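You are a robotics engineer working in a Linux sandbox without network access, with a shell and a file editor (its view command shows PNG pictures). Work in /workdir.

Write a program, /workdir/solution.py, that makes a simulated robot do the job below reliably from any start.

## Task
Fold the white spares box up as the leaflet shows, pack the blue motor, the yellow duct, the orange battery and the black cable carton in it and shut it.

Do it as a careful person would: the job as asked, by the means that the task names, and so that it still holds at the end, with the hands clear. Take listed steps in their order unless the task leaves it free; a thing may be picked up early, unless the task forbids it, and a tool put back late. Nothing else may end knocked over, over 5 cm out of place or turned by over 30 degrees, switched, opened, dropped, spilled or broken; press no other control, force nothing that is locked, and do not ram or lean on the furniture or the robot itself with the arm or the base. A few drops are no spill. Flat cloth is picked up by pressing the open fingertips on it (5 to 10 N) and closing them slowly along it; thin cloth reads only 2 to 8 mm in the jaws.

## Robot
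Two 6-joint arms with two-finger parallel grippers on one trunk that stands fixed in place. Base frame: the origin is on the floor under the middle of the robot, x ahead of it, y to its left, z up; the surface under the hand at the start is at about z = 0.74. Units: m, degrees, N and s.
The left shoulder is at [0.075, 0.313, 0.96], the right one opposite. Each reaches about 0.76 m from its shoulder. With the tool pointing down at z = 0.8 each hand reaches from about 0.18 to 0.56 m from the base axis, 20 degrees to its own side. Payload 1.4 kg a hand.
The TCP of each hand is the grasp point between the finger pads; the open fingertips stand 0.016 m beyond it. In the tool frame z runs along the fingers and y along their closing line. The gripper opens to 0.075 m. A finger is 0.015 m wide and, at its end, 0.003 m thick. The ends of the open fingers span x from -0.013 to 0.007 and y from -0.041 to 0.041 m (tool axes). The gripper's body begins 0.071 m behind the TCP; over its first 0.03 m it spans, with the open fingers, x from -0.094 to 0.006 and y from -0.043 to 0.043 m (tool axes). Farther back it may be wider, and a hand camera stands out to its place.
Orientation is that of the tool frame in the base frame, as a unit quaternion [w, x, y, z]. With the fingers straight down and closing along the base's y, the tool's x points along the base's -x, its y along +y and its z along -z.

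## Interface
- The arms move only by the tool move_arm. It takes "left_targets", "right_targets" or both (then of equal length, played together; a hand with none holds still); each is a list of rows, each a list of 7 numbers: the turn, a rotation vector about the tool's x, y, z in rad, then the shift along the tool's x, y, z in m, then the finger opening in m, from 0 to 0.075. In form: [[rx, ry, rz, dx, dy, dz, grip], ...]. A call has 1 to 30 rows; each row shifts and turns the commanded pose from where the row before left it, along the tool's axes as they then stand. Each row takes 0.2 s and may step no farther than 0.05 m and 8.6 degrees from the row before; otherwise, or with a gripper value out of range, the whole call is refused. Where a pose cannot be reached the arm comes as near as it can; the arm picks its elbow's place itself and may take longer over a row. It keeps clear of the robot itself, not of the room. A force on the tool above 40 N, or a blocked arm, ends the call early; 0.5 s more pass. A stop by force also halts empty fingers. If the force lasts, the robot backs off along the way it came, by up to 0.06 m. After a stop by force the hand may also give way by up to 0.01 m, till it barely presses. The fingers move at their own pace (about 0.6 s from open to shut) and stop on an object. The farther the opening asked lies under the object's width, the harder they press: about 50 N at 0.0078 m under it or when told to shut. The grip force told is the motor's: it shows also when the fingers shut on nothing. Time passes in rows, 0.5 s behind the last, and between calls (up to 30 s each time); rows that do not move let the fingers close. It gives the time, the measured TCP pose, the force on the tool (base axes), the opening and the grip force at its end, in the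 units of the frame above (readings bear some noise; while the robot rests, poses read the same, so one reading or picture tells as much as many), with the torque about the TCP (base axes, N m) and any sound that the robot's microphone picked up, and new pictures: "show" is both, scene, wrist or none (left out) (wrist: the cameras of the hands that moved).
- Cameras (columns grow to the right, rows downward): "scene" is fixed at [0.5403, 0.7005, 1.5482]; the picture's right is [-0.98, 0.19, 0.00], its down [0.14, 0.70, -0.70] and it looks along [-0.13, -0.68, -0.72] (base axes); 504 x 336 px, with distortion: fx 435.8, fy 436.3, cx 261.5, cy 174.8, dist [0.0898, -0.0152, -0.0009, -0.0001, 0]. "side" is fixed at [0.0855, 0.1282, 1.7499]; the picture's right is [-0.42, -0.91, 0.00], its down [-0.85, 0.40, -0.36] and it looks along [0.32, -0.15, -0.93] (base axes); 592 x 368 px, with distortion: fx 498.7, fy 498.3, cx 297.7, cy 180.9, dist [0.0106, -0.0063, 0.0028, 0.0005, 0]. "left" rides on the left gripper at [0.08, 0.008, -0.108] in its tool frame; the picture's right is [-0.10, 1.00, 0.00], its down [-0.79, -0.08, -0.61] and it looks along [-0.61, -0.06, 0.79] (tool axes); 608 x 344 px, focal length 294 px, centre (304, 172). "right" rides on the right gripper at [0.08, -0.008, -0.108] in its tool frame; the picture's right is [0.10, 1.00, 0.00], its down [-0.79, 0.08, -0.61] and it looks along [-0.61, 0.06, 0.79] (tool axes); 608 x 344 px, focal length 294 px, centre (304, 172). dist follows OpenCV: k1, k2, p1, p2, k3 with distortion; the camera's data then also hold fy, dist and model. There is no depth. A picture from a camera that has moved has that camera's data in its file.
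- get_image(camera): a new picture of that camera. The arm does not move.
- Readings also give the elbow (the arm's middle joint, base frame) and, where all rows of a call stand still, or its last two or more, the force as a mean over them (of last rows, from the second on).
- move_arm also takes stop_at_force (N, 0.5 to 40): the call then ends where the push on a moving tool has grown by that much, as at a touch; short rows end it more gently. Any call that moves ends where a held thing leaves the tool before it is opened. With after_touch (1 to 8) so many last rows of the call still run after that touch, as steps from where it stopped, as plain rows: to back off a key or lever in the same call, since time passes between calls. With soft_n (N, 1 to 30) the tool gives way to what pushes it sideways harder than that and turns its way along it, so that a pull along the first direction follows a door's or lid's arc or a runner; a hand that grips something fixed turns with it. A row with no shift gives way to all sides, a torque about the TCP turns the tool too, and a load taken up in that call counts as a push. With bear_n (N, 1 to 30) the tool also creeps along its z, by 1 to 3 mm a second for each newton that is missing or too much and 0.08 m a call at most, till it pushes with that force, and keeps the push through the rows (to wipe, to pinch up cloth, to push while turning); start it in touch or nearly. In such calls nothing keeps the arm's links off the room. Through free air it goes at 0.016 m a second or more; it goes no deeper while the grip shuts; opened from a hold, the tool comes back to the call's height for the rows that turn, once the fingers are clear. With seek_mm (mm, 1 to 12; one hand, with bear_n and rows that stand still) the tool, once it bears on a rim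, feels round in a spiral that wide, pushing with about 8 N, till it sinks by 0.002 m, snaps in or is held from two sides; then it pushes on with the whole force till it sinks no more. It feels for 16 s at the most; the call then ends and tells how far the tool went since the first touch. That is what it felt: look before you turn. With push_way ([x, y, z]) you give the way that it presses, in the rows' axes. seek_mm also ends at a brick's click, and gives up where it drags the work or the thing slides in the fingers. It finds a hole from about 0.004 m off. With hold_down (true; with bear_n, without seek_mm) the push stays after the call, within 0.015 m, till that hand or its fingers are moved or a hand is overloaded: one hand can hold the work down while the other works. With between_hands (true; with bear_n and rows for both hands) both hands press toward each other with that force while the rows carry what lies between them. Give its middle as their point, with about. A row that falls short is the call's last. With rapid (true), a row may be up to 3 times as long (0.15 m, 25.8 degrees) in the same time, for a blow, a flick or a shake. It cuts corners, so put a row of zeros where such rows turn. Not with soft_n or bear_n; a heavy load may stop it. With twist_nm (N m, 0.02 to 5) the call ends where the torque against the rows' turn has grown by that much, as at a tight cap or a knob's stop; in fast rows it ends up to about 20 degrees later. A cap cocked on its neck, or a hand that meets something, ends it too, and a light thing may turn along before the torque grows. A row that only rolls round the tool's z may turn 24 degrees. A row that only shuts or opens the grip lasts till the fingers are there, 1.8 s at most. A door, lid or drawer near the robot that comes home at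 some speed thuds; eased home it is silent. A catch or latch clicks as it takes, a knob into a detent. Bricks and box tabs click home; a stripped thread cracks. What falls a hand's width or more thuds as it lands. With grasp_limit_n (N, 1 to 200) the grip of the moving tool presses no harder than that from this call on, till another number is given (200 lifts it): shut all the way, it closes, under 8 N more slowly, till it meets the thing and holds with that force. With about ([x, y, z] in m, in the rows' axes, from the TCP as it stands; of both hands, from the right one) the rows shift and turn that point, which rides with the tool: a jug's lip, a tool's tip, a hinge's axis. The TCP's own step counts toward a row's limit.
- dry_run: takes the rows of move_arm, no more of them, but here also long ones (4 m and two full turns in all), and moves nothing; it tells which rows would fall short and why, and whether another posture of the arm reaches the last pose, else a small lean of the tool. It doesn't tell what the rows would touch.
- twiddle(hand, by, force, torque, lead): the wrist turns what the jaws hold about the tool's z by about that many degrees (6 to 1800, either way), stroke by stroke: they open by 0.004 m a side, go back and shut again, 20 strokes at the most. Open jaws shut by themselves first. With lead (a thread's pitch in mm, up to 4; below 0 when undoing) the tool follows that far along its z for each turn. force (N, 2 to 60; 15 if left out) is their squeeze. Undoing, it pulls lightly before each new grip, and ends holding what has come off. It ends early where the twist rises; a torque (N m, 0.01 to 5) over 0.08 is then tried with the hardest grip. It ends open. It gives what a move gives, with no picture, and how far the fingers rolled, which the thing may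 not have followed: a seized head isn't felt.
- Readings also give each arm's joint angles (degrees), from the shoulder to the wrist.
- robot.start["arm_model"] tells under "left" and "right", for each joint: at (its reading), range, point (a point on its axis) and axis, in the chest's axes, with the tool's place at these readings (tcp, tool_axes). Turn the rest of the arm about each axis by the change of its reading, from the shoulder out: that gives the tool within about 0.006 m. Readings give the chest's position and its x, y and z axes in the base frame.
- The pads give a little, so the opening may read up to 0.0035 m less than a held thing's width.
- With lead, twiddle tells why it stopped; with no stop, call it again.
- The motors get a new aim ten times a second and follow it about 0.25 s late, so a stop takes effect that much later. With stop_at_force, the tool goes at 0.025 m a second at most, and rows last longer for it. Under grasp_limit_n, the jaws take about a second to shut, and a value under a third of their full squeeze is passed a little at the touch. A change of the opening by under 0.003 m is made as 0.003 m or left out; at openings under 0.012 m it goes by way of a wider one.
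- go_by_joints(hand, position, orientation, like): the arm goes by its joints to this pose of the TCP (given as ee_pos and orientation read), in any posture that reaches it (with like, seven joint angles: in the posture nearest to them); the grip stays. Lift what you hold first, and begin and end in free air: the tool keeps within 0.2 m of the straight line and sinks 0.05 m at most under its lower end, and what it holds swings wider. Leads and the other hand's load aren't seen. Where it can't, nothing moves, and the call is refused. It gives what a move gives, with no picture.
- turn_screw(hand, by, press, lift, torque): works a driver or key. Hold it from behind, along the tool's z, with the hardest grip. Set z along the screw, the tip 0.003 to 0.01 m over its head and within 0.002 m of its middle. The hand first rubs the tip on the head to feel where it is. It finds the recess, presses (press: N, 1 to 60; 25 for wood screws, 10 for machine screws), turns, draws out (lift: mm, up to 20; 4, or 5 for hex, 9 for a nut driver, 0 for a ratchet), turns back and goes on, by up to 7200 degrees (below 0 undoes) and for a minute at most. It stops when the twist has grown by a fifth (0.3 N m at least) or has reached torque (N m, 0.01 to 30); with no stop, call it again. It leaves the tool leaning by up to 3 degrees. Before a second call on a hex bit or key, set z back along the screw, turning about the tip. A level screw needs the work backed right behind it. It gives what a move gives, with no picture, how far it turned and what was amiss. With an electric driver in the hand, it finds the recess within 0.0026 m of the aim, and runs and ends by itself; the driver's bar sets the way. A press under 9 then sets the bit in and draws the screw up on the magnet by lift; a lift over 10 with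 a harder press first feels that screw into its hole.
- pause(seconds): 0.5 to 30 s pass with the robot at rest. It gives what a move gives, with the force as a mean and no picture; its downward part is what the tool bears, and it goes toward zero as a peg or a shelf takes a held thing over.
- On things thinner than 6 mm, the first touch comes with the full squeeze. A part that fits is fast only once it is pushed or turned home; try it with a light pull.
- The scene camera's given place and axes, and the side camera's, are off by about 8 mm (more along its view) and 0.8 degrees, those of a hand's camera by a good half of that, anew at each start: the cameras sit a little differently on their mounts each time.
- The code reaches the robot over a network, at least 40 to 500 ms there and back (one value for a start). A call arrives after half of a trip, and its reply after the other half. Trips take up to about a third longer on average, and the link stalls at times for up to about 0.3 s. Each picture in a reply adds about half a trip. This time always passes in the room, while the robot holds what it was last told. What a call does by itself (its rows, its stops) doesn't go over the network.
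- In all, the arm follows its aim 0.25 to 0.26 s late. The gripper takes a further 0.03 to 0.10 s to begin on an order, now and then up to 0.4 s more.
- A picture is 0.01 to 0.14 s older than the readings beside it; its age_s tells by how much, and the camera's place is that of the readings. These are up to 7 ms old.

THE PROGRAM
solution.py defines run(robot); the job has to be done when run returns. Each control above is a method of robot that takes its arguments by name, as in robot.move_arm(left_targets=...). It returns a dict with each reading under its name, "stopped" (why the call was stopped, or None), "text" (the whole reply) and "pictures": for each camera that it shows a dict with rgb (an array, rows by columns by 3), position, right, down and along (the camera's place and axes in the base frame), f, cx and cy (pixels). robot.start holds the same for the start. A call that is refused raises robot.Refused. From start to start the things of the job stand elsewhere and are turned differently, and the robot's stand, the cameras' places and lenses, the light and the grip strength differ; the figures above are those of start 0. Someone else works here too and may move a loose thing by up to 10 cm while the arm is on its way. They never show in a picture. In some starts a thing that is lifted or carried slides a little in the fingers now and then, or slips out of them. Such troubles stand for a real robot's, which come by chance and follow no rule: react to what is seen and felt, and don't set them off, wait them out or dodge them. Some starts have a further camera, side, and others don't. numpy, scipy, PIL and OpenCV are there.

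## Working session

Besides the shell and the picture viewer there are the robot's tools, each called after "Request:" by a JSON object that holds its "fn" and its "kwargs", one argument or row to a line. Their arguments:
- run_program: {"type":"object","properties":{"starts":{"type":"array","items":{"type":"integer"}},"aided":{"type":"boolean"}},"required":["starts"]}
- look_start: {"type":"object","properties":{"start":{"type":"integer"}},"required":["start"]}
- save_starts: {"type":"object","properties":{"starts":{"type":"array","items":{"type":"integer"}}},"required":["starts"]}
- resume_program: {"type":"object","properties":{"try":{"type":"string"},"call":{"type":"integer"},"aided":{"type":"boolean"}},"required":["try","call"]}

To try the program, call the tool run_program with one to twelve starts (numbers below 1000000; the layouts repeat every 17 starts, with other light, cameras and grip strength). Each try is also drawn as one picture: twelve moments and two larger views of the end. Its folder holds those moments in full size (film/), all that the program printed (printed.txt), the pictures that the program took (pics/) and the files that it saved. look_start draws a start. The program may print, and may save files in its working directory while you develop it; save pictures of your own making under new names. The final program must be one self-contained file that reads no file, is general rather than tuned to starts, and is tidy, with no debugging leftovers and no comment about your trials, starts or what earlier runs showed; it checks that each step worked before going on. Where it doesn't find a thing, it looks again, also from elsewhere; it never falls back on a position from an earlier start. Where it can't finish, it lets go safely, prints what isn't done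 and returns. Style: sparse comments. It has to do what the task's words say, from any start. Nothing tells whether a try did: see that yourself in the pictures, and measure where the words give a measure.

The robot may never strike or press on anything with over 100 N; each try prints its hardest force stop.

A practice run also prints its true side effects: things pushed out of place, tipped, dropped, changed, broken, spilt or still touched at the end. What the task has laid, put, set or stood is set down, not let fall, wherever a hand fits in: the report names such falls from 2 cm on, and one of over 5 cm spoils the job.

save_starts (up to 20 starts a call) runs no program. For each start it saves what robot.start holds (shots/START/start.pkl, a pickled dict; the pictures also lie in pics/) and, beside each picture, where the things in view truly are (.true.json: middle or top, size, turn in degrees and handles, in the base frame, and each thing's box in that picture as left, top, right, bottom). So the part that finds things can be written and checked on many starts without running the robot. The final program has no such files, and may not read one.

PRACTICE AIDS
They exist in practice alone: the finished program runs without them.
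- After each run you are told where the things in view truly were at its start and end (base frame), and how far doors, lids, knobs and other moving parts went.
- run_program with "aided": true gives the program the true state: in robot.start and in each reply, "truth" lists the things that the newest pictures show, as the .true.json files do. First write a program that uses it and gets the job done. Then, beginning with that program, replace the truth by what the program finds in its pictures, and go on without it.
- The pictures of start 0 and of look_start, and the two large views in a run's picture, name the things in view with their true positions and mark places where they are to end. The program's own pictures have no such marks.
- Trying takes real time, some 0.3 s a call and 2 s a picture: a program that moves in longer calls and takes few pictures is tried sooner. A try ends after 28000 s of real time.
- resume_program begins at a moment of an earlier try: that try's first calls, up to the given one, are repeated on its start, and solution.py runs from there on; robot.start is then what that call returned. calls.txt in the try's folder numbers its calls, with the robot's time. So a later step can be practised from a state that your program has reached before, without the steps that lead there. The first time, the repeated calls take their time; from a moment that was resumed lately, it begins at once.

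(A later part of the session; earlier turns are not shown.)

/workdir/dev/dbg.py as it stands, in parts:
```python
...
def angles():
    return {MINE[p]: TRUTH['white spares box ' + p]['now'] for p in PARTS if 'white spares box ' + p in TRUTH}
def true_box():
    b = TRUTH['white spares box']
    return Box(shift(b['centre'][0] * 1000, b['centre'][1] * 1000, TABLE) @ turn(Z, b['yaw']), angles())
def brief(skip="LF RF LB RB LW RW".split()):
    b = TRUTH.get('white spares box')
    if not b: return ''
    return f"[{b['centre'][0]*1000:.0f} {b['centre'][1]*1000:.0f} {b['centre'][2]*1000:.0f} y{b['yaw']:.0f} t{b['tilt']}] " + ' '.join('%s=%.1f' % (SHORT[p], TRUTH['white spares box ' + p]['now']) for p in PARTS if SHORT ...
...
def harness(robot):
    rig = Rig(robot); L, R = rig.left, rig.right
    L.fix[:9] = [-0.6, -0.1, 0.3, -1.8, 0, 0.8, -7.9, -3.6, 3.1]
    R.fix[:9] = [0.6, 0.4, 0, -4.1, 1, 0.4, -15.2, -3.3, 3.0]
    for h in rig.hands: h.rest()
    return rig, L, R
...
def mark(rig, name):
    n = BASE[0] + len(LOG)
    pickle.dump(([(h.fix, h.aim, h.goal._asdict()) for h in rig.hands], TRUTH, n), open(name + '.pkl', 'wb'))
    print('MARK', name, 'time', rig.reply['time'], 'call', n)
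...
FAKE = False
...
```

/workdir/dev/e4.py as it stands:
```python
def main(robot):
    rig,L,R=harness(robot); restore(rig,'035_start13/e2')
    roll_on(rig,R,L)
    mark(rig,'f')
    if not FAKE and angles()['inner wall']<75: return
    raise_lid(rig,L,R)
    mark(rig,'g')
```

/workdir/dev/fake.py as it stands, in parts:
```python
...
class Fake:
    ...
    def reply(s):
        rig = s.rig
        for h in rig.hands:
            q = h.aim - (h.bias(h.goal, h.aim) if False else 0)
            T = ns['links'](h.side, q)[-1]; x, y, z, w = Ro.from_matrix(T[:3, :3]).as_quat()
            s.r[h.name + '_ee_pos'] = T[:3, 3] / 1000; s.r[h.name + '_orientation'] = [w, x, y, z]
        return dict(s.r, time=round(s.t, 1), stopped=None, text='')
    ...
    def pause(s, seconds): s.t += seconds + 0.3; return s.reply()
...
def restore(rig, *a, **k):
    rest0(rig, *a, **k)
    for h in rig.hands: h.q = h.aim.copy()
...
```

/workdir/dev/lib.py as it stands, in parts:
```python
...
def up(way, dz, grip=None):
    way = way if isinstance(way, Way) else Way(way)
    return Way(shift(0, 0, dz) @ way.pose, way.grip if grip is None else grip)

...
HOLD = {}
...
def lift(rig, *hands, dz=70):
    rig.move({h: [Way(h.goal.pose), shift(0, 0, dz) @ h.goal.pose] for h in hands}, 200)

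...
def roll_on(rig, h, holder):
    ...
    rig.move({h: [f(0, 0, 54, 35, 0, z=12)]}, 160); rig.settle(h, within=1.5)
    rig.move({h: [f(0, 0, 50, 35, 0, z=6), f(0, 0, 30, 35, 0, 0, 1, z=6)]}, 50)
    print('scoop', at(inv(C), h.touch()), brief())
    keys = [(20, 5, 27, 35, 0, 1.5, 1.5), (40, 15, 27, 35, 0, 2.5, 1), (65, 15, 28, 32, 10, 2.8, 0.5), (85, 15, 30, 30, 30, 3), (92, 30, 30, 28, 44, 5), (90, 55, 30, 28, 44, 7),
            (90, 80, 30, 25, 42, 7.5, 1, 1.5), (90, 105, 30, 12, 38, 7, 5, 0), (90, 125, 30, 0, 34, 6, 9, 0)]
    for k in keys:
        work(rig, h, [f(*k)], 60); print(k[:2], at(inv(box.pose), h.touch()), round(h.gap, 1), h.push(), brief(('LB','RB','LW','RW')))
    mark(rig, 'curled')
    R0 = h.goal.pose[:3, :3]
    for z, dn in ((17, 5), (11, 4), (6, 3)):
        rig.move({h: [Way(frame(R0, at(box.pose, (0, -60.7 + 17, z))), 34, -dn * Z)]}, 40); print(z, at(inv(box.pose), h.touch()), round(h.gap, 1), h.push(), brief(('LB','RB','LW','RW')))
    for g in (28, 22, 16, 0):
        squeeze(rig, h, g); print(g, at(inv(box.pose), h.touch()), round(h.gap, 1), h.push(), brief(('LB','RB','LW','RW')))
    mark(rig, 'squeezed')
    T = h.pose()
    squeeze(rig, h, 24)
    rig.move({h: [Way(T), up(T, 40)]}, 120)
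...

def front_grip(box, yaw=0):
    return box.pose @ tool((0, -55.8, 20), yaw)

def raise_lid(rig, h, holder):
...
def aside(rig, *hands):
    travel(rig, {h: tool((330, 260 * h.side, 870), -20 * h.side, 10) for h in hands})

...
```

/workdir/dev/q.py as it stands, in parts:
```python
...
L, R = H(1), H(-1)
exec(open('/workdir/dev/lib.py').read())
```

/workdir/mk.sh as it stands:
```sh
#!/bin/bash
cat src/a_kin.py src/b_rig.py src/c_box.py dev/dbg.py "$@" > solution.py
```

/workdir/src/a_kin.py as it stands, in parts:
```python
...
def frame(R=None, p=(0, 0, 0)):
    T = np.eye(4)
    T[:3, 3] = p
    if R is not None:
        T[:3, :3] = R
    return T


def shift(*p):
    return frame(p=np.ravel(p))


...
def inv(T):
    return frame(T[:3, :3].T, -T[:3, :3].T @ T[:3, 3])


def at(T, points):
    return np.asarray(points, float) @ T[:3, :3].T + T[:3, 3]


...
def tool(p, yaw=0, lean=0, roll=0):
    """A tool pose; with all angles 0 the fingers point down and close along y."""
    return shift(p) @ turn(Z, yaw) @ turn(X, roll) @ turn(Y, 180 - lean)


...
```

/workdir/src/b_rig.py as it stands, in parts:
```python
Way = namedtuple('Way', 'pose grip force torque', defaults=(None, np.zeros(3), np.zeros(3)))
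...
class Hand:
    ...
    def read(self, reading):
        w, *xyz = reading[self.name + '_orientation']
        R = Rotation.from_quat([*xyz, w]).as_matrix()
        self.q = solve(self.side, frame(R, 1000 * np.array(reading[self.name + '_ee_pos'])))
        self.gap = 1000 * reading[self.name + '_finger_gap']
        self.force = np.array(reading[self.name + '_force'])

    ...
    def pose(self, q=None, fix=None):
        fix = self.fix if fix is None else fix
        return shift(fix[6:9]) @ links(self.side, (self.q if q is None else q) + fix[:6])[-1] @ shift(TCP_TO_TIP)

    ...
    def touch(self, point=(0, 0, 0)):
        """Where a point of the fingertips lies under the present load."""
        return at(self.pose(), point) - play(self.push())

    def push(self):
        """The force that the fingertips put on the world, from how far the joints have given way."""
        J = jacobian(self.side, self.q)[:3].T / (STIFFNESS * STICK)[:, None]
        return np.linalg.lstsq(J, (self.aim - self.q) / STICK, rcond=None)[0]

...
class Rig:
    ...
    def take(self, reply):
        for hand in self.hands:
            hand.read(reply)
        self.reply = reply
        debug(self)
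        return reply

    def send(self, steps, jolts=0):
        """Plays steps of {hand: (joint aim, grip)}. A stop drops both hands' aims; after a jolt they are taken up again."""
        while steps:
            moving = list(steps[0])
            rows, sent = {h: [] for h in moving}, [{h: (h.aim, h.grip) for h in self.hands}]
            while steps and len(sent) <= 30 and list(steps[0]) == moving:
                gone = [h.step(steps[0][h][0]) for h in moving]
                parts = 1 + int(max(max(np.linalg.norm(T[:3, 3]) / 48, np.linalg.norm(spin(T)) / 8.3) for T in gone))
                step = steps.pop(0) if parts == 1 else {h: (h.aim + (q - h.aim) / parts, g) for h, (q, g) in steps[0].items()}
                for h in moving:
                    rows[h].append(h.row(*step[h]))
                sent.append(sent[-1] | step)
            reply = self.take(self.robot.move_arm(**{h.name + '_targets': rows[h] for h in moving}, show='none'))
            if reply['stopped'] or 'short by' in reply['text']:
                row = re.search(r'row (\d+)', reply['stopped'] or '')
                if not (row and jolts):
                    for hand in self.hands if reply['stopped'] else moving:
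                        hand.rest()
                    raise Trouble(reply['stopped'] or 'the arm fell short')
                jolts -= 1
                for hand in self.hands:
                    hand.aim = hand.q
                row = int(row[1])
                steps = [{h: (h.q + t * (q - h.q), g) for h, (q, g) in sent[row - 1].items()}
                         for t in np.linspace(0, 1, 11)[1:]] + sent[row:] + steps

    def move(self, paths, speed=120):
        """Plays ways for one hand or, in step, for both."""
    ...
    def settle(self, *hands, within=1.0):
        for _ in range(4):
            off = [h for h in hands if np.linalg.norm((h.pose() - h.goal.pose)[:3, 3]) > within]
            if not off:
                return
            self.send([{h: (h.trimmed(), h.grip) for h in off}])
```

Request:
{"fn": "resume_program", "kwargs": {
  "try": "035_start13",
  "call": 190,
  "aided": true
}}

```text
start 13: the program ran to its end; ended at 391 s after 32 calls; force stops 0; side effects: kit box front is still touched; kit box inner is still touched; picture: runs/038_start13/film.png
truly, at the start (base frame, m): white spares box middle [0.365, 0.034, 0.741], turned -98.0 degrees; blue motor middle [0.445, 0.357, 0.754], turned -2.0 degrees; white spares box inside top [0.367, 0.034, 0.743], turned -98.0 degrees; yellow duct middle [0.388, 0.245, 0.753], turned -75.0 degrees; orange battery middle [0.396, -0.182, 0.75], turned -99.0 degrees; black cable carton middle [0.605, -0.148, 0.749], turned 174.0 degrees; white spares box right side middle [0.347, -0.087, 0.741], turned to 0.0 degrees (shut 90.0, open 0.0); white spares box right front ear middle [0.267, -0.075, 0.741], turned to -0.0 degrees (shut 90.0, open 0.0); white spares box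 left front ear middle [0.302, 0.166, 0.741], turned to -0.0 degrees (shut 90.0, open 0.0); white spares box left side middle [0.383, 0.155, 0.741], turned to 0.0 degrees (shut 90.0, open 0.0); white spares box right back ear middle [0.426, -0.098, 0.741], turned to 0.0 degrees (shut 90.0, open 0.0); white spares box front wall middle [0.286, 0.045, 0.741], turned to -0.0 degrees (shut 90.0, open 0.0); white spares box left back ear middle [0.461, 0.143, 0.741], turned to 0.0 degrees (shut 90.0, open 0.0); white spares box wall top middle [0.263, 0.049, 0.741], turned to -0.0 degrees (shut 90.0, open 0.0); white spares box inner wall middle [0.239, 0.052, 0.741], turned to -0.0 degrees (shut 90.0, open 0.0); white spares box back wall middle [0.444, 0.022, 0.741], turned to -0.0 degrees (shut 90.0, open 0.0)
truly, at the end (base frame, m): white spares box middle [0.373, -0.015, 0.742], turned -1.0 degrees; blue motor middle [0.445, 0.357, 0.754], turned -2.0 degrees; white spares box inside top [0.373, -0.014, 0.743], turned -1.0 degrees; yellow duct middle [0.321, 0.34, 0.753], turned -75.0 degrees; orange battery middle [0.328, -0.254, 0.75], turned 179.0 degrees; black cable carton middle [0.605, -0.148, 0.749], turned 174.0 degrees; white spares box wall top middle [0.371, -0.077, 0.784], turned to 62.4 degrees (shut 90.0, open 0.0); white spares box inner wall middle [0.372, -0.058, 0.775], turned to 70.7 degrees (shut 90.0, open 0.0); white spares box front wall middle [0.371, -0.077, 0.762], turned to 81.5 degrees (shut 90.0, open 0.0); white spares box left front ear middle [0.295, -0.07, 0.762], turned to 89.0 degrees (shut 90.0, open 0.0); white spares box left back ear middle [0.296, 0.045, 0.762], turned to 83.7 degrees (shut 90.0, open 0.0); white spares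 box right front ear middle [0.447, -0.073, 0.762], turned to 89.0 degrees (shut 90.0, open 0.0); white spares box back wall middle [0.375, 0.065, 0.742], turned to 0.1 degrees (shut 90.0, open 0.0); white spares box left side middle [0.271, -0.013, 0.762], turned to 89.7 degrees (shut 90.0, open 0.0); white spares box right side middle [0.474, -0.018, 0.762], turned to 89.7 degrees (shut 90.0, open 0.0); white spares box right back ear middle [0.452, 0.041, 0.762], turned to 84.3 degrees (shut 90.0, open 0.0)
truly, parts that move: white spares box right side turns from 90 (shut) to 0 (open) degrees: 0 at the start, 0 to 90.1 on the way, 89.7 at the end; white spares box right front ear turns from 90 (shut) to 0 (open) degrees: -0 at the start, -0 to 90.2 on the way, 89 at the end; white spares box left front ear turns from 90 (shut) to 0 (open) degrees: -0 at the start, -0 to 90.2 on the way, 89 at the end; white spares box left side turns from 90 (shut) to 0 (open) degrees: 0 at the start, 0 to 90.9 on the way, 89.7 at the end; white spares box right back ear turns from 90 (shut) to 0 (open) degrees: 0 at the start, 0 to 84.5 on the way, 84.3 at the end; white spares box front wall turns from 90 (shut) to 0 (open) degrees: -0 at the start, -0 to 90.7 on the way, 81.5 at the end; white spares box left back ear turns from 90 (shut) to 0 (open) degrees: 0 at the start, 0 to 83.9 on the way, 83.7 at the end; white spares box wall top turns from 90 (shut) to 0 (open) degrees: -0 at the start, -0 to 98.5 on the way, 62.4 at the end
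.0 [-0.4  1.1  1.1] [373 -12 741 y-1 t0] LS=90.2 RS=88.9 LF=85.0 RF=85.4 FW=30.2 WT=2.9 IW=2.3
(40, 15) [  -1.8 -105.4   53.1] 0.0 [-0.7  0.1  2.4] [373 -12 741 y-1 t0] LS=89.3 RS=88.9 LF=86.0 RF=85.6 FW=47.7 WT=6.6 IW=5.5
(65, 15) [ -1.7 -87.4  67.2] 9.4 [-0.5  1.4  1.4] [373 -12 741 y-1 t0] LS=88.9 RS=88.9 LF=87.8 RF=87.6 FW=69.2 WT=6.5 IW=5.4
(85, 15) [ -2.1 -71.   69.3] 29.6 [-0.6  1.9 -1. ] [373 -12 741 y-1 t0] LS=88.9 RS=88.9 LF=89.5 RF=89.4 FW=88.7 WT=6.4 IW=5.2
(92, 30) [ -2.2 -60.3  64.6] 43.9 [-0.2  4.4 -6. ] [373 -12 741 y-1 t0] LS=88.9 RS=88.9 LF=90.2 RF=90.2 FW=90.7 WT=21.2 IW=12.9
(90, 55) [ -2.3 -47.7  52.6] 44.2 [ 0.   2.6 -6.5] [373 -12 741 y-1 t0] LS=88.9 RS=88.3 LF=90.2 RF=90.2 FW=90.7 WT=46.4 IW=13.1
(90, 80) [ -2.1 -41.3  39.3] 41.5 [-0.4  0.9 -7.6] [373 -12 741 y-1 t0] LS=88.9 RS=88.3 LF=90.0 RF=90.0 FW=90.6 WT=72.1 IW=11.8
(90, 105) [ -2.4 -40.7  29. ] 38.8 [-0.3  2.1 -7.2] [373 -12 741 y-1 t0] LS=89.9 RS=89.9 LF=90.0 RF=90.0 FW=90.6 WT=96.0 IW=12.1
(90, 125) [ -3.1 -41.4  25.2] 34.6 [-0.   4.1 -5.1] [373 -12 741 y-1 t0] LS=90.0 RS=90.0 LF=90.0 RF=90.0 FW=90.6 WT=98.5 IW=24.6
MARK curled time 361.2 call 207
17 [ -2.  -42.8  21.5] 34.2 [-0.3 -0.  -9.5] [373 -12 741 y-1 t0] LS=90.1 RS=90.1 LF=90.0 RF=90.0 FW=90.6 WT=98.4 IW=31.0
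11 [ -0.3 -44.9   3.4] 38.2 [-0.6 -0.2 -3.5] [373 -12 741 y-1 t0] LS=90.1 RS=90.1 LF=89.1 RF=89.1 FW=83.1 WT=73.1 IW=60.0
  ! stopped stopped in row 1 (right hand): the held thing left the tool; 
6 [ -1.3 -44.    2.7] 33.4 [-0.5 -0.1 -4.3] [373 -12 741 y-1 t0] LS=90.1 RS=90.1 LF=89.3 RF=89.3 FW=85.2 WT=44.5 IW=92.5
  ! stopped stopped in row 1 (right hand): the held thing left the tool; 
28 [ -1.7 -46.2   3. ] 26.3 [-0.4  0.2 -5.2] [373 -12 741 y-1 t0] LS=90.1 RS=90.1 LF=89.5 RF=89.5 FW=89.1 WT=70.8 IW=83.3
  ! stopped stopped in row 1 (right hand): the held thing left the tool; 
  ! stopped stopped in row 11 (right hand): the held thing left the tool 
22 [ -1.5 -53.4   3.5] 21.4 [-0.7  1.2 -5.5] [373 -16 741 y-1 t0] LS=89.9 RS=89.9 LF=89.5 RF=89.5 FW=88.9 WT=78.1 IW=85.0
  ! stopped stopped in row 1 (right hand): the held thing left the tool; 
16 [ -1.7 -58.9   3.4] 16.0 [-0.8  1.8 -5.8] [373 -16 741 y-1 t0] LS=89.8 RS=89.8 LF=89.5 RF=89.5 FW=89.4 WT=70.4 IW=105.0
0 [ -1.7 -59.    3.4] 8.6 [-0.8  1.7 -5.7] [373 -16 741 y-1 t0] LS=89.7 RS=89.8 LF=89.9 RF=89.9 FW=90.5 WT=68.8 IW=111.3
MARK squeezed time 386.8 call 219
rolled [373 -15 742 y-1 t0] LS=89.7 RS=89.7 FW=81.5 WT=62.4 IW=70.8
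MARK f time 390.8 call 222
```

```bash
cd /workdir && python - <<'E'
s=open('src/b_rig.py').read()
s=s.replace("def send(self, steps, jolts=0):","def send(self, steps, jolts=0, **options):").replace("show='none'))","show='none', **options))")
open('src/b_rig.py','w').write(s)
s=open('dev/lib.py').read()
old=s[s.index("    R0 = h.goal.pose[:3, :3]"):s.index("def front_grip")]
new='''    tuck(rig, h, holder)

def tuck(rig, h, holder):
    box = true_box()
    say = lambda w: print(w, at(inv(box.pose), h.touch()), round(h.gap, 1), h.push(), brief(('LS','RS','LF','RF','LB','RB','LW','RW')))
    R0 = h.goal.pose[:3, :3]
    W = lambda g, z, dn: Way(frame(R0, at(box.pose, (0, -60.7 + g / 2, z))), g, -dn * Z)
    rig.move({h: [W(29, 14, 10)]}, 40); say('down')
    for dn in (10, 14, 18):
        rig.move({h: [W(29, 4, dn)]}, 40); say(dn)
        if at(inv(box.pose), h.touch())[2] < 8: break
    rig.move({h: [W(29, 4, 3)]}, 100); say('eased')
    lift(rig, holder)
    rig.move({h: [W(9, 4, 3)._replace(grip=0)]}, 30); say('shut')
    squeeze(rig, h, 0); say('again')
    mark(rig, 'squeezed')
    for n in (20, 10, 5):
        squeeze(rig, h, 0, n); say(n)
    T = h.pose()
    squeeze(rig, h, 24, 200); say('open')
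    rig.move({h: [Way(T), up(T, 60)]}, 120); say('rolled')

def squeeze(rig, h, grip, limit=None):
    rig.send([{h: (h.aim, grip)}], jolts=3, **({} if limit is None else dict(grasp_limit_n=limit)))
    h.goal = h.goal._replace(grip=grip)

'''
s=s.replace(old,new)
open('dev/lib.py','w').write(s)
open('dev/e4.py','w').write('''def main(robot):
    rig,L,R=harness(robot); restore(rig,'038_start13/curled'); HOLD[L]=L.goal
    tuck(rig,R,L)
    mark(rig,'f')
    if not FAKE and angles()['inner wall']<75: return
    raise_lid(rig,L,R)
    mark(rig,'g')
''')
E
grep -n "def move_arm" -A6 dev/fake.py; ./mk.sh dev/clear.py dev/lib.py dev/e4.py && python dev/fake.py | tail -5
```

```text
39:    def move_arm(s, **k):
40-        n = len(k.get('left_targets') or k.get('right_targets')); s.t += 0.2 * n + 0.8
41-        for side in ('left', 'right'):
42-            if k.get(side + '_targets'): s.r[side + '_finger_gap'] = k[side + '_targets'][-1][6]
43-        return s.reply()
44-    def pause(s, seconds): s.t += seconds + 0.3; return s.reply()
45-f = Fake(int(sys.argv[1]) if len(sys.argv) > 1 else 13)
 fake ok, time 38
```

Request:
{"fn": "resume_program", "kwargs": {
  "try": "038_start13",
  "call": 207,
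  "aided": true
}}

```text
start 13: the program ran to its end; ended at 405 s after 33 calls; force stops 0; side effects: kit box front is still touched; kit box inner is still touched; picture: runs/039_start13/film.png
truly, at the start (base frame, m): white spares box middle [0.365, 0.034, 0.741], turned -98.0 degrees; blue motor middle [0.445, 0.357, 0.754], turned -2.0 degrees; white spares box inside top [0.367, 0.034, 0.743], turned -98.0 degrees; yellow duct middle [0.388, 0.245, 0.753], turned -75.0 degrees; orange battery middle [0.396, -0.182, 0.75], turned -99.0 degrees; black cable carton middle [0.605, -0.148, 0.749], turned 174.0 degrees; white spares box right side middle [0.347, -0.087, 0.741], turned to 0.0 degrees (shut 90.0, open 0.0); white spares box right front ear middle [0.267, -0.075, 0.741], turned to -0.0 degrees (shut 90.0, open 0.0); white spares box left front ear middle [0.302, 0.166, 0.741], turned to -0.0 degrees (shut 90.0, open 0.0); white spares box left side middle [0.383, 0.155, 0.741], turned to 0.0 degrees (shut 90.0, open 0.0); white spares box right back ear middle [0.426, -0.098, 0.741], turned to 0.0 degrees (shut 90.0, open 0.0); white spares box front wall middle [0.286, 0.045, 0.741], turned to -0.0 degrees (shut 90.0, open 0.0); white spares box left back ear middle [0.461, 0.143, 0.741], turned to 0.0 degrees (shut 90.0, open 0.0); white spares box wall top middle [0.263, 0.049, 0.741], turned to -0.0 degrees (shut 90.0, open 0.0); white spares box inner wall middle [0.239, 0.052, 0.741], turned to -0.0 degrees (shut 90.0, open 0.0); white spares box back wall middle [0.444, 0.022, 0.741], turned to -0.0 degrees (shut 90.0, open 0.0)
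truly, at the end (base frame, m): white spares box middle [0.376, -0.012, 0.741], turned -2.0 degrees; blue motor middle [0.445, 0.357, 0.754], turned -2.0 degrees; white spares box inside top [0.376, -0.01, 0.743], turned -2.0 degrees; yellow duct middle [0.321, 0.34, 0.753], turned -75.0 degrees; orange battery middle [0.328, -0.254, 0.75], turned 179.0 degrees; black cable carton middle [0.605, -0.148, 0.749], turned 174.0 degrees; white spares box inner wall middle [0.374, -0.065, 0.765], turned to 111.1 degrees (shut 90.0, open 0.0); white spares box wall top middle [0.374, -0.068, 0.784], turned to 69.0 degrees (shut 90.0, open 0.0); white spares box front wall middle [0.374, -0.071, 0.762], turned to 90.1 degrees (shut 90.0, open 0.0); white spares box lid flap middle [0.381, 0.17, 0.851], turned to 1.5 degrees (shut 90.0, open 0.0); white spares box left front ear middle [0.298, -0.065, 0.762], turned to 89.6 degrees (shut 90.0, open 0.0); white spares box right front ear middle [0.45, -0.07, 0.762], turned to 89.6 degrees (shut 90.0, open 0.0); white spares box left side middle [0.274, -0.009, 0.762], turned to 89.8 degrees (shut 90.0, open 0.0); white spares box right side middle [0.477, -0.015, 0.762], turned to 89.9 degrees (shut 90.0, open 0.0); white spares box back wall middle [0.378, 0.065, 0.752], turned to 31.0 degrees (shut 90.0, open 0.0); white spares box left back ear middle [0.299, 0.049, 0.762], turned to 84.0 degrees (shut 90.0, open 0.0)
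truly, parts that move: white spares box right side turns from 90 (shut) to 0 (open) degrees: 0 at the start, 0 to 90.1 on the way, 89.9 at the end; white spares box right front ear turns from 90 (shut) to 0 (open) degrees: -0 at the start, -0 to 90.2 on the way, 89.6 at the end; white spares box left front ear turns from 90 (shut) to 0 (open) degrees: -0 at the start, -0 to 90.2 on the way, 89.6 at the end; white spares box left side turns from 90 (shut) to 0 (open) degrees: 0 at the start, 0 to 90.9 on the way, 89.8 at the end; white spares box right back ear turns from 90 (shut) to 0 (open) degrees: 0 at the start, 0 to 84.5 on the way, 84 at the end; white spares box front wall turns from 90 (shut) to 0 (open) degrees: -0 at the start, -0 to 90.7 on the way, 90.1 at the end; white spares box left back ear turns from 90 (shut) to 0 (open) degrees: 0 at the start, 0 to 84 on the way, 84 at the end; white spares box wall top turns from 90 (shut) to 0 (open) degrees: -0 at the start, -0 to 98.5 on the way, 69 at the end
  ! stopped stopped in row 4 (right hand): the held thing left the tool; 
down [  0.2 -47.4   2.9] 29.8 [-0.4 -0.6 -7.6] [373 -13 741 y-1 t0] FW=88.6 WT=97.0 IW=51.5
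10 [ -0.  -47.6   3. ] 29.8 [ -0.4  -0.1 -11.3] [373 -13 741 y-1 t0] FW=88.6 WT=97.0 IW=51.5
eased [  0.3 -47.3   2.8] 29.8 [-0.4 -0.2 -4.4] [373 -13 741 y-1 t0] FW=88.6 WT=97.0 IW=51.5
shut [  1.5 -52.3   2.6] 8.6 [ 0.3 -1.1 -1.3] [375 -9 742 y-1 t0] FW=89.9 WT=71.6 IW=108.6
again [  1.4 -52.4   2.3] 8.6 [ 0.3 -1.1 -1.2] [375 -9 742 y-1 t0] FW=89.9 WT=71.7 IW=108.5
MARK squeezed time 371.8 call 214
20 [  1.3 -52.6   2.3] 8.5 [ 0.4 -1.  -1.2] [375 -9 742 y-1 t0] FW=89.9 WT=71.7 IW=108.5
10 [  1.3 -52.7   2.3] 8.5 [ 0.4 -1.  -1.1] [375 -9 742 y-1 t0] FW=89.9 WT=71.7 IW=108.5
5 [  1.3 -52.8   2.2] 8.5 [ 0.4 -1.  -1.1] [375 -9 742 y-1 t0] FW=89.9 WT=71.7 IW=108.5
open [  1.6 -54.5   2.2] 23.6 [ 0.3 -0.8 -1.2] [375 -10 742 y-1 t0] FW=89.6 WT=69.9 IW=108.1
rolled [  3.4 -54.1  60.7] 23.5 [0.3 0.1 2.9] [375 -10 742 y-1 t0] FW=89.7 WT=70.0 IW=108.0
MARK f time 377.0 call 219
gap 8.4
lifted [376 -11 769 y-2 t0] LS=90.0 RS=90.0 FW=90.1 WT=68.6 IW=111.4 {'name': 'white spares box lid flap', 'centre': [0.382, 0.213, 0.768], 'handles': [[0.382, 0.222, 0.768]], 'moves': 'turns', 'axis': [1.0, -0.03, 0.0], 'pivot': [0.382, 0.197, 0.768], 'now': 0.0, 'shut_open': [90.0, 0.0]}
under [ -2.8 175.8  22.5] [376 -11 771 y-2 t0] LS=90.0 RS=90.0 FW=90.1 WT=68.6 IW=111.5
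20 [ -2.3 177.2  -2.9] [-0.1 -2.5  3.5] [376 -12 742 y-2 t0] LS=90.0 RS=90.0 FW=90.5 WT=68.9 IW=111.1 LID=10.3 FL=1.4
40 [ -1.7 173.   -2.9] [-0.1 -0.4  6.1] [376 -12 742 y-2 t0] LS=90.0 RS=90.0 FW=90.4 WT=69.0 IW=111.1 BW=21.2 LID=22.2 FL=3.1
60 [ -1.5 167.5  -2.3] [-0.   1.2  6.6] [376 -12 742 y-2 t1] LS=89.8 RS=90.0 FW=90.5 WT=69.1 IW=111.0 BW=32.5 LID=32.3 FL=3.3
80 [ -1.4 165.7   2.3] [0.7 2.1 7.2] [376 -12 742 y-2 t1] LS=89.8 RS=90.0 FW=90.5 WT=69.2 IW=110.9 BW=54.2 LID=32.0 FL=3.3
98 [ -2.2 159.9   4. ] [0.1 2.2 6.6] [376 -12 742 y-2 t0] LS=89.8 RS=89.9 FW=90.4 WT=69.1 IW=111.0 BW=73.9 LID=31.3 FL=2.7
raised [376 -12 741 y-2 t0] LS=89.8 RS=89.9 FW=90.1 WT=69.0 IW=111.1 BW=31.0 LID=31.3 FL=1.5
MARK g time 405.3 call 240
```

```bash
cd /workdir && python - <<'E'
s=open('dev/lib.py').read()
s=s.replace('''def squeeze(rig''','''def seat(rig, h):
    box = true_box()
    say = lambda w: print(w, at(inv(box.pose), h.touch()), round(h.gap, 1), h.push(), brief(('LS','RS','LF','RF','LB','RB','LW','RW')))
    T = box.pose @ tool((0, -54.5, 44))
    rig.move({h: [up(T, 20, 0)]}); rig.settle(h, within=1.0)
    rig.move({h: [up(T, 5), Way(T, 0, -4 * Z)]}, 22); say(4)
    for n in (8, 12, 16, 20, 25, 30):
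        rig.move({h: [Way(T, 0, -n * Z)]}, 60); say(n)
    lift(rig, h, dz=40); say('seated')

def squeeze(rig''',1)
open('dev/lib.py','w').write(s)
open('dev/e4.py','w').write('''def main(robot):
    rig,L,R=harness(robot); restore(rig,'039_start13/f')
    seat(rig,R)
    mark(rig,'f2')
''')
E
./mk.sh dev/clear.py dev/lib.py dev/e4.py && python dev/fake.py | tail -5
```

```text
 fake ok, time 11
WARN arms 11 ['main', 'seat']
WARN arms 11 ['main', 'seat', 'lift']
```

Request:
{"fn": "resume_program", "kwargs": {
  "try": "039_start13",
  "call": 219,
  "aided": true
}}

```text
start 13: the program ran to its end; ended at 391 s after 13 calls; force stops 0; side effects: none; picture: runs/040_start13/film.png
truly, at the start (base frame, m): white spares box middle [0.365, 0.034, 0.741], turned -98.0 degrees; blue motor middle [0.445, 0.357, 0.754], turned -2.0 degrees; white spares box inside top [0.367, 0.034, 0.743], turned -98.0 degrees; yellow duct middle [0.388, 0.245, 0.753], turned -75.0 degrees; orange battery middle [0.396, -0.182, 0.75], turned -99.0 degrees; black cable carton middle [0.605, -0.148, 0.749], turned 174.0 degrees; white spares box right side middle [0.347, -0.087, 0.741], turned to 0.0 degrees (shut 90.0, open 0.0); white spares box right front ear middle [0.267, -0.075, 0.741], turned to -0.0 degrees (shut 90.0, open 0.0); white spares box left front ear middle [0.302, 0.166, 0.741], turned to -0.0 degrees (shut 90.0, open 0.0); white spares box left side middle [0.383, 0.155, 0.741], turned to 0.0 degrees (shut 90.0, open 0.0); white spares box right back ear middle [0.426, -0.098, 0.741], turned to 0.0 degrees (shut 90.0, open 0.0); white spares box front wall middle [0.286, 0.045, 0.741], turned to -0.0 degrees (shut 90.0, open 0.0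); white spares box left back ear middle [0.461, 0.143, 0.741], turned to 0.0 degrees (shut 90.0, open 0.0); white spares box wall top middle [0.263, 0.049, 0.741], turned to -0.0 degrees (shut 90.0, open 0.0); white spares box inner wall middle [0.239, 0.052, 0.741], turned to -0.0 degrees (shut 90.0, open 0.0); white spares box back wall middle [0.444, 0.022, 0.741], turned to -0.0 degrees (shut 90.0, open 0.0)
truly, at the end (base frame, m): white spares box middle [0.375, -0.01, 0.742], turned -1.0 degrees; blue motor middle [0.445, 0.357, 0.754], turned -2.0 degrees; white spares box inside top [0.375, -0.008, 0.743], turned -1.0 degrees; yellow duct middle [0.321, 0.34, 0.753], turned -75.0 degrees; orange battery middle [0.328, -0.254, 0.75], turned 179.0 degrees; black cable carton middle [0.605, -0.148, 0.749], turned 174.0 degrees; white spares box wall top middle [0.374, -0.066, 0.784], turned to 70.6 degrees (shut 90.0, open 0.0); white spares box inner wall middle [0.374, -0.062, 0.765], turned to 106.7 degrees (shut 90.0, open 0.0); white spares box front wall middle [0.374, -0.069, 0.762], turned to 89.5 degrees (shut 90.0, open 0.0); white spares box left back ear middle [0.298, 0.051, 0.762], turned to 83.5 degrees (shut 90.0, open 0.0); white spares box left side middle [0.274, -0.007, 0.762], turned to 90.1 degrees (shut 90.0, open 0.0); white spares box back wall middle [0.377, 0.07, 0.742], turned to -0.0 degrees (shut 90.0, open 0.0); white spares box left front ear middle [0.298, -0.064, 0.762], turned to 89.5 degrees (shut 90.0, open 0.0); white spares box right back ear middle [0.455, 0.046, 0.762], turned to 84.0 degrees (shut 90.0, open 0.0); white spares box right side middle [0.477, -0.012, 0.762], turned to 90.1 degrees (shut 90.0, open 0.0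); white spares box lid middle [0.379, 0.145, 0.741], turned to 0.0 degrees (shut 90.0, open 0.0)
truly, parts that move: white spares box right side turns from 90 (shut) to 0 (open) degrees: 0 at the start, 0 to 90.1 on the way, 90.1 at the end; white spares box right front ear turns from 90 (shut) to 0 (open) degrees: -0 at the start, -0 to -0 on the way, -0 at the end; white spares box left front ear turns from 90 (shut) to 0 (open) degrees: -0 at the start, -0 to 90 on the way, 89.5 at the end; white spares box left side turns from 90 (shut) to 0 (open) degrees: 0 at the start, 0 to 90.1 on the way, 90.1 at the end; white spares box right back ear turns from 90 (shut) to 0 (open) degrees: 0 at the start, 0 to 84.4 on the way, 84 at the end; white spares box front wall turns from 90 (shut) to 0 (open) degrees: -0 at the start, -0 to 90.6 on the way, 89.5 at the end; white spares box left back ear turns from 90 (shut) to 0 (open) degrees: 0 at the start, 0 to 83.9 on the way, 83.5 at the end; white spares box wall top turns from 90 (shut) to 0 (open) degrees: -0 at the start, -0 to 98.5 on the way, 70.6 at the end
4 [ -1.4 -55.1  45.7] 0.0 [-0.8  0.7 -6.9] [375 -10 742 y-1 t0] FW=89.6 WT=70.1 IW=107.7
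8 [ -1.4 -55.3  45.8] 0.0 [ -0.8   0.8 -10.9] [375 -10 742 y-1 t0] FW=89.6 WT=70.3 IW=107.5
12 [ -1.7 -55.1  46.1] 0.0 [ -0.8   0.8 -14.9] [375 -10 741 y-1 t0] FW=89.6 WT=70.4 IW=107.3
16 [ -1.6 -55.4  46.3] 0.0 [ -0.8   0.8 -19. ] [375 -10 741 y-1 t0] FW=89.6 WT=70.6 IW=107.1
20 [ -0.9 -56.6  46.1] 0.0 [ -0.9   0.9 -23.5] [375 -10 741 y-1 t0] FW=89.6 WT=70.6 IW=106.9
25 [ -2.9 -56.   45.5] 0.0 [ -0.7   0.8 -27.5] [375 -10 741 y-1 t0] FW=89.6 WT=70.7 IW=106.7
30 [ -5.  -57.9  41.6] 0.0 [ -0.8   0.5 -31.6] [375 -10 741 y-1 t0] FW=89.5 WT=70.8 IW=106.5
seated [  0.5 -52.7  81. ] 0.0 [0.1 0.2 3.3] [375 -10 742 y-1 t0] FW=89.5 WT=70.6 IW=106.7
MARK f2 time 390.9 call 232
```

```bash
cd /workdir && ls runs/039_start13 && sed -n 210,222p runs/039_start13/calls.txt | cut -c1-400
```

```text
calls.txt
f.pkl
film
film.png
g.pkl
log.pkl
printed.txt
solution.py
squeezed.pkl
210 367.1 s move_arm
211 368.0 s move_arm
212 369.6 s move_arm
213 370.9 s move_arm
214 371.8 s move_arm
215 372.7 s move_arm
216 373.6 s move_arm
217 374.4 s move_arm
218 375.5 s move_arm
219 377.0 s move_arm
220 379.1 s move_arm
221 380.9 s move_arm
222 381.8 s move_arm
```

View /workdir/runs/040_start13/film.png

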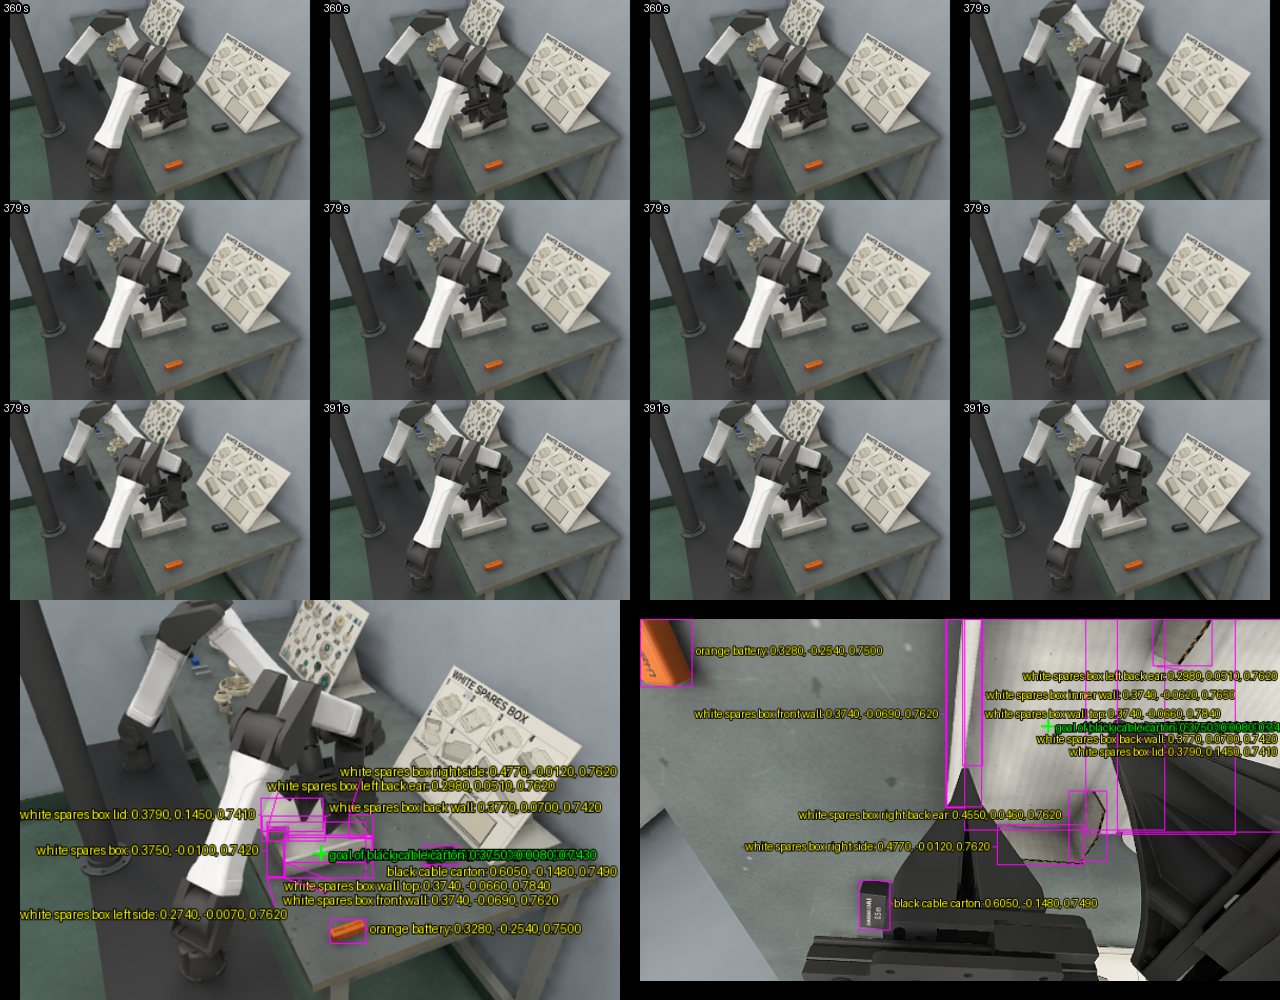

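```bash
cd /workdir && cat > dev/e4.py <<'E'
def main(robot):
    rig,L,R=harness(robot); restore(rig,'040_start13/f2'); h=R
    box = true_box()
    say = lambda w: print(w, at(inv(box.pose), h.touch()), round(h.gap, 1), rig.reply.get('right_finger_force'), h.push(), brief(('LS','RS','LF','RF','LB','RB','LW','RW')))
    aside(rig, L)
    T = box.pose @ tool((0, -55, 12))
    rig.move({h: [up(T, 50, 30)]}); rig.settle(h, within=1.5)
    rig.move({h: [T]}, 80); rig.settle(h, within=1.5); say('in')
    mark(rig, 'in')
    squeeze(rig, h, 0, 12); say('G12')
    for n in (8, 14, 20):
        rig.move({h: [Way(shift(0, 0, -6) @ T, 0, -n * Z)]}, 40); say(n)
    rig.move({h: [Way(shift(0, 0, -6) @ T, 0, -3 * Z)]}, 100)
    for g in (18, 25, 35, 200):
        squeeze(rig, h, 0, g); say(g)
    squeeze(rig, h, 0, 5); say(5); rig.take(robot.pause(seconds=1)); say(5)
    squeeze(rig, h, 24, 200); say('open')
E
./mk.sh dev/clear.py dev/lib.py dev/e4.py && python dev/fake.py | tail -5
```

```text
 fake ok, time 20
```

Request:
{"fn": "resume_program", "kwargs": {
  "try": "040_start13",
  "call": 232,
  "aided": true
}}

```text
start 13: the program ran to its end; ended at 416 s after 19 calls; force stops 0; side effects: kit box is still touched; picture: runs/041_start13/film.png
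truly, at the start (base frame, m): white spares box middle [0.365, 0.034, 0.741], turned -98.0 degrees; blue motor middle [0.445, 0.357, 0.754], turned -2.0 degrees; white spares box inside top [0.367, 0.034, 0.743], turned -98.0 degrees; yellow duct middle [0.388, 0.245, 0.753], turned -75.0 degrees; orange battery middle [0.396, -0.182, 0.75], turned -99.0 degrees; black cable carton middle [0.605, -0.148, 0.749], turned 174.0 degrees; white spares box right side middle [0.347, -0.087, 0.741], turned to 0.0 degrees (shut 90.0, open 0.0); white spares box right front ear middle [0.267, -0.075, 0.741], turned to -0.0 degrees (shut 90.0, open 0.0); white spares box left front ear middle [0.302, 0.166, 0.741], turned to -0.0 degrees (shut 90.0, open 0.0); white spares box left side middle [0.383, 0.155, 0.741], turned to 0.0 degrees (shut 90.0, open 0.0); white spares box right back ear middle [0.426, -0.098, 0.741], turned to 0.0 degrees (shut 90.0, open 0.0); white spares box front wall middle [0.286, 0.045, 0.741], turned to -0.0 degrees (shut 90.0, open 0.0); white spares box left back ear middle [0.461, 0.143, 0.741], turned to 0.0 degrees (shut 90.0, open 0.0); white spares box wall top middle [0.263, 0.049, 0.741], turned to -0.0 degrees (shut 90.0, open 0.0); white spares box inner wall middle [0.239, 0.052, 0.741], turned to -0.0 degrees (shut 90.0, open 0.0); white spares box back wall middle [0.444, 0.022, 0.741], turned to -0.0 degrees (shut 90.0, open 0.0)
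truly, at the end (base frame, m): white spares box middle [0.376, -0.008, 0.742], turned -1.0 degrees; blue motor middle [0.445, 0.357, 0.754], turned -2.0 degrees; white spares box inside top [0.376, -0.006, 0.743], turned -1.0 degrees; yellow duct middle [0.321, 0.34, 0.753], turned -75.0 degrees; orange battery middle [0.328, -0.254, 0.75], turned 179.0 degrees; black cable carton middle [0.605, -0.148, 0.749], turned 174.0 degrees; white spares box front wall middle [0.375, -0.067, 0.762], turned to 89.3 degrees (shut 90.0, open 0.0); white spares box inner wall middle [0.375, -0.06, 0.763], turned to 96.8 degrees (shut 90.0, open 0.0); white spares box wall top middle [0.375, -0.064, 0.783], turned to 82.1 degrees (shut 90.0, open 0.0); white spares box left side middle [0.275, -0.006, 0.762], turned to 90.1 degrees (shut 90.0, open 0.0); white spares box right side middle [0.477, -0.011, 0.762], turned to 90.1 degrees (shut 90.0, open 0.0); white spares box back wall middle [0.378, 0.072, 0.742], turned to -0.0 degrees (shut 90.0, open 0.0); white spares box right back ear middle [0.456, 0.048, 0.762], turned to 84.0 degrees (shut 90.0, open 0.0); white spares box left back ear middle [0.299, 0.052, 0.762], turned to 83.4 degrees (shut 90.0, open 0.0); white spares box lid flap middle [0.382, 0.216, 0.741], turned to 0.0 degrees (shut 90.0, open 0.0); white spares box left lid wing middle [0.268, 0.151, 0.742], turned to 1.1 degrees (shut 90.0, open 0.0)
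truly, parts that move: white spares box right side turns from 90 (shut) to 0 (open) degrees: 0 at the start, 0 to 90.1 on the way, 90.1 at the end; white spares box right front ear turns from 90 (shut) to 0 (open) degrees: -0 at the start, -0 to -0 on the way, -0 at the end; white spares box left front ear turns from 90 (shut) to 0 (open) degrees: -0 at the start, -0 to -0 on the way, -0 at the end; white spares box left side turns from 90 (shut) to 0 (open) degrees: 0 at the start, 0 to 90.1 on the way, 90.1 at the end; white spares box right back ear turns from 90 (shut) to 0 (open) degrees: 0 at the start, 0 to 84 on the way, 84 at the end; white spares box front wall turns from 90 (shut) to 0 (open) degrees: -0 at the start, -0 to 90 on the way, 89.3 at the end; white spares box left back ear turns from 90 (shut) to 0 (open) degrees: 0 at the start, 0 to 83.5 on the way, 83.4 at the end; white spares box wall top turns from 90 (shut) to 0 (open) degrees: -0 at the start, -0 to 82.6 on the way, 82.1 at the end
in [  0.4 -55.2  11.2] 29.8 0.1 [0.4 0.3 3.9] [375 -10 742 y-1 t0] FW=89.5 WT=70.6 IW=106.7
MARK in time 400.0 call 239
G12 [  1.  -55.1  11.3] 9.1 9.2 [0.3 0.4 3.9] [375 -9 742 y-1 t0] FW=90.0 WT=70.4 IW=109.7
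  ! heard: click, click
8 [  1.6 -55.6  11.8] 9.4 10.8 [ -0.4   0.9 -11.8] [375 -9 742 y-1 t0] FW=89.7 WT=80.4 IW=100.1
14 [  2.8 -54.9   3.3] 9.2 9.7 [ -0.6   0.3 -13.4] [376 -8 742 y-1 t0] FW=89.5 WT=82.6 IW=98.0
20 [  2.7 -55.1   3.4] 9.2 9.4 [ -0.5   0.4 -19.5] [376 -8 742 y-1 t0] FW=89.5 WT=82.6 IW=98.0
18 [  3.2 -54.7   2.6] 9.0 15.0 [-0.6  0.1 -2.6] [376 -8 742 y-1 t0] FW=89.5 WT=82.6 IW=98.0
25 [  3.2 -54.7   2.6] 8.9 25.9 [-0.6  0.1 -2.6] [376 -8 742 y-1 t0] FW=89.5 WT=82.6 IW=98.0
35 [  3.2 -54.7   2.6] 8.8 31.8 [-0.6  0.1 -2.6] [376 -8 742 y-1 t0] FW=89.5 WT=82.6 IW=98.1
200 [  3.2 -54.7   2.6] 8.5 54.6 [-0.6  0.1 -2.6] [376 -8 742 y-1 t0] FW=89.5 WT=82.5 IW=98.1
5 [  3.1 -54.7   2.7] 9.1 8.7 [-0.6  0.1 -2.9] [376 -8 742 y-1 t0] FW=89.5 WT=82.5 IW=98.1
5 [  3.1 -54.7   2.7] 9.2 8.6 [-0.6  0.1 -2.9] [376 -8 742 y-1 t0] FW=89.5 WT=82.5 IW=98.1
open [  3.  -56.1   2.7] 24.2 0.0 [-0.7  0.2 -2.9] [376 -8 742 y-1 t0] FW=89.3 WT=82.1 IW=96.8
```

```bash
cd /workdir
cat dev/q.py; tail -3 runs/041_start13/calls.txt; cat dev/fake.py | sed -n 1,40p
```

```text
exec(open('/workdir/src/a_kin.py').read()); exec(open('/workdir/src/b_rig.py').read()); exec(open('/workdir/src/c_box.py').read())
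np.set_printoptions(precision=0, suppress=True, linewidth=200)
def Q(side, T): return solve(side, T @ shift(-TCP_TO_TIP))
exec(open('/workdir/dev/clear.py').read())
class H:
    def __init__(s, side): s.side = side; s.name = 'left' if side > 0 else 'right'
    def joints(s, T): return Q(s.side, T)
L, R = H(1), H(-1)
exec(open('/workdir/dev/lib.py').read())
249 413.6 s move_arm
250 415.2 s pause
251 416.3 s move_arm
"""Kinematic stand-in: catches reach errors and exceptions. usage: fake.py [start]"""
import sys, pickle, os, io, contextlib, numpy as np
from scipy.spatial.transform import Rotation as Ro
os.makedirs('/tmp/fake', exist_ok=True); os.chdir('/tmp/fake')
ns = {}; exec(open('/workdir/solution.py').read(), ns)
if 'hull' not in ns: exec(open('/workdir/dev/clear.py').read(), ns)
from scipy.spatial import cKDTree
WARN = []
def body(h, q, gap):
    F = ns['links'](h.side, q); tip = F[-1] @ ns['shift'](ns['TCP_TO_TIP'])
    tip = ns['shift'](h.fix[6:9]) @ tip
    pts = ns['at'](tip, ns['hull'](gap)[::5])
    sph = np.array([F[i][:3, 3] * (1 - t) + F[i + 1][:3, 3] * t for i in (2, 3) for t in np.linspace(0, 1, 8)])
    return np.r_[pts, sph], np.r_[np.zeros(len(pts)), np.full(len(sph), 42)]
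row0 = ns['Hand'].row
def row(h, aim, grip):
    out = row0(h, aim, grip); h.g = grip
    o = [x for x in f.rig.hands if x is not h][0]
    (A, ra), (B, rb) = body(h, h.aim, grip), body(o, o.aim, getattr(o, 'g', 75))
    d = (np.linalg.norm(A[::3, None] - B[None, ::3], axis=2) - ra[::3, None] - rb[None, ::3]).min() if np.linalg.norm(A[0] - B[0]) < 400 else 99
    import traceback
    who = lambda: [x.name for x in traceback.extract_stack()[-9:-3] if x.name not in ('run', '<module>', 'move', 'send')]
    if d < 12: WARN.append(f'arms {d:.0f} {who()}')
    m = (A[:, 0] - ra < 165) & (A[:, 2] - ra < 897) & (abs(A[:, 1]) < 425)
    if m.any(): WARN.append(f'plate {h.name} {who()}')
    return out
ns['Hand'].row = row
class Fake:
    class Refused(Exception): pass
    def __init__(s, n):
        s.start = pickle.load(open(f'/workdir/shots/{n}/start.pkl', 'rb')); s.t = 0; s.r = dict(s.start); s.r['truth'] = None; s.start = dict(s.r)
    def reply(s):
        rig = s.rig
        for h in rig.hands:
            q = h.aim - (h.bias(h.goal, h.aim) if False else 0)
            T = ns['links'](h.side, q)[-1]; x, y, z, w = Ro.from_matrix(T[:3, :3]).as_quat()
            s.r[h.name + '_ee_pos'] = T[:3, 3] / 1000; s.r[h.name + '_orientation'] = [w, x, y, z]
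        return dict(s.r, time=round(s.t, 1), stopped=None, text='')
    def move_arm(s, **k):
        n = len(k.get('left_targets') or k.get('right_targets')); s.t += 0.2 * n + 0.8
```

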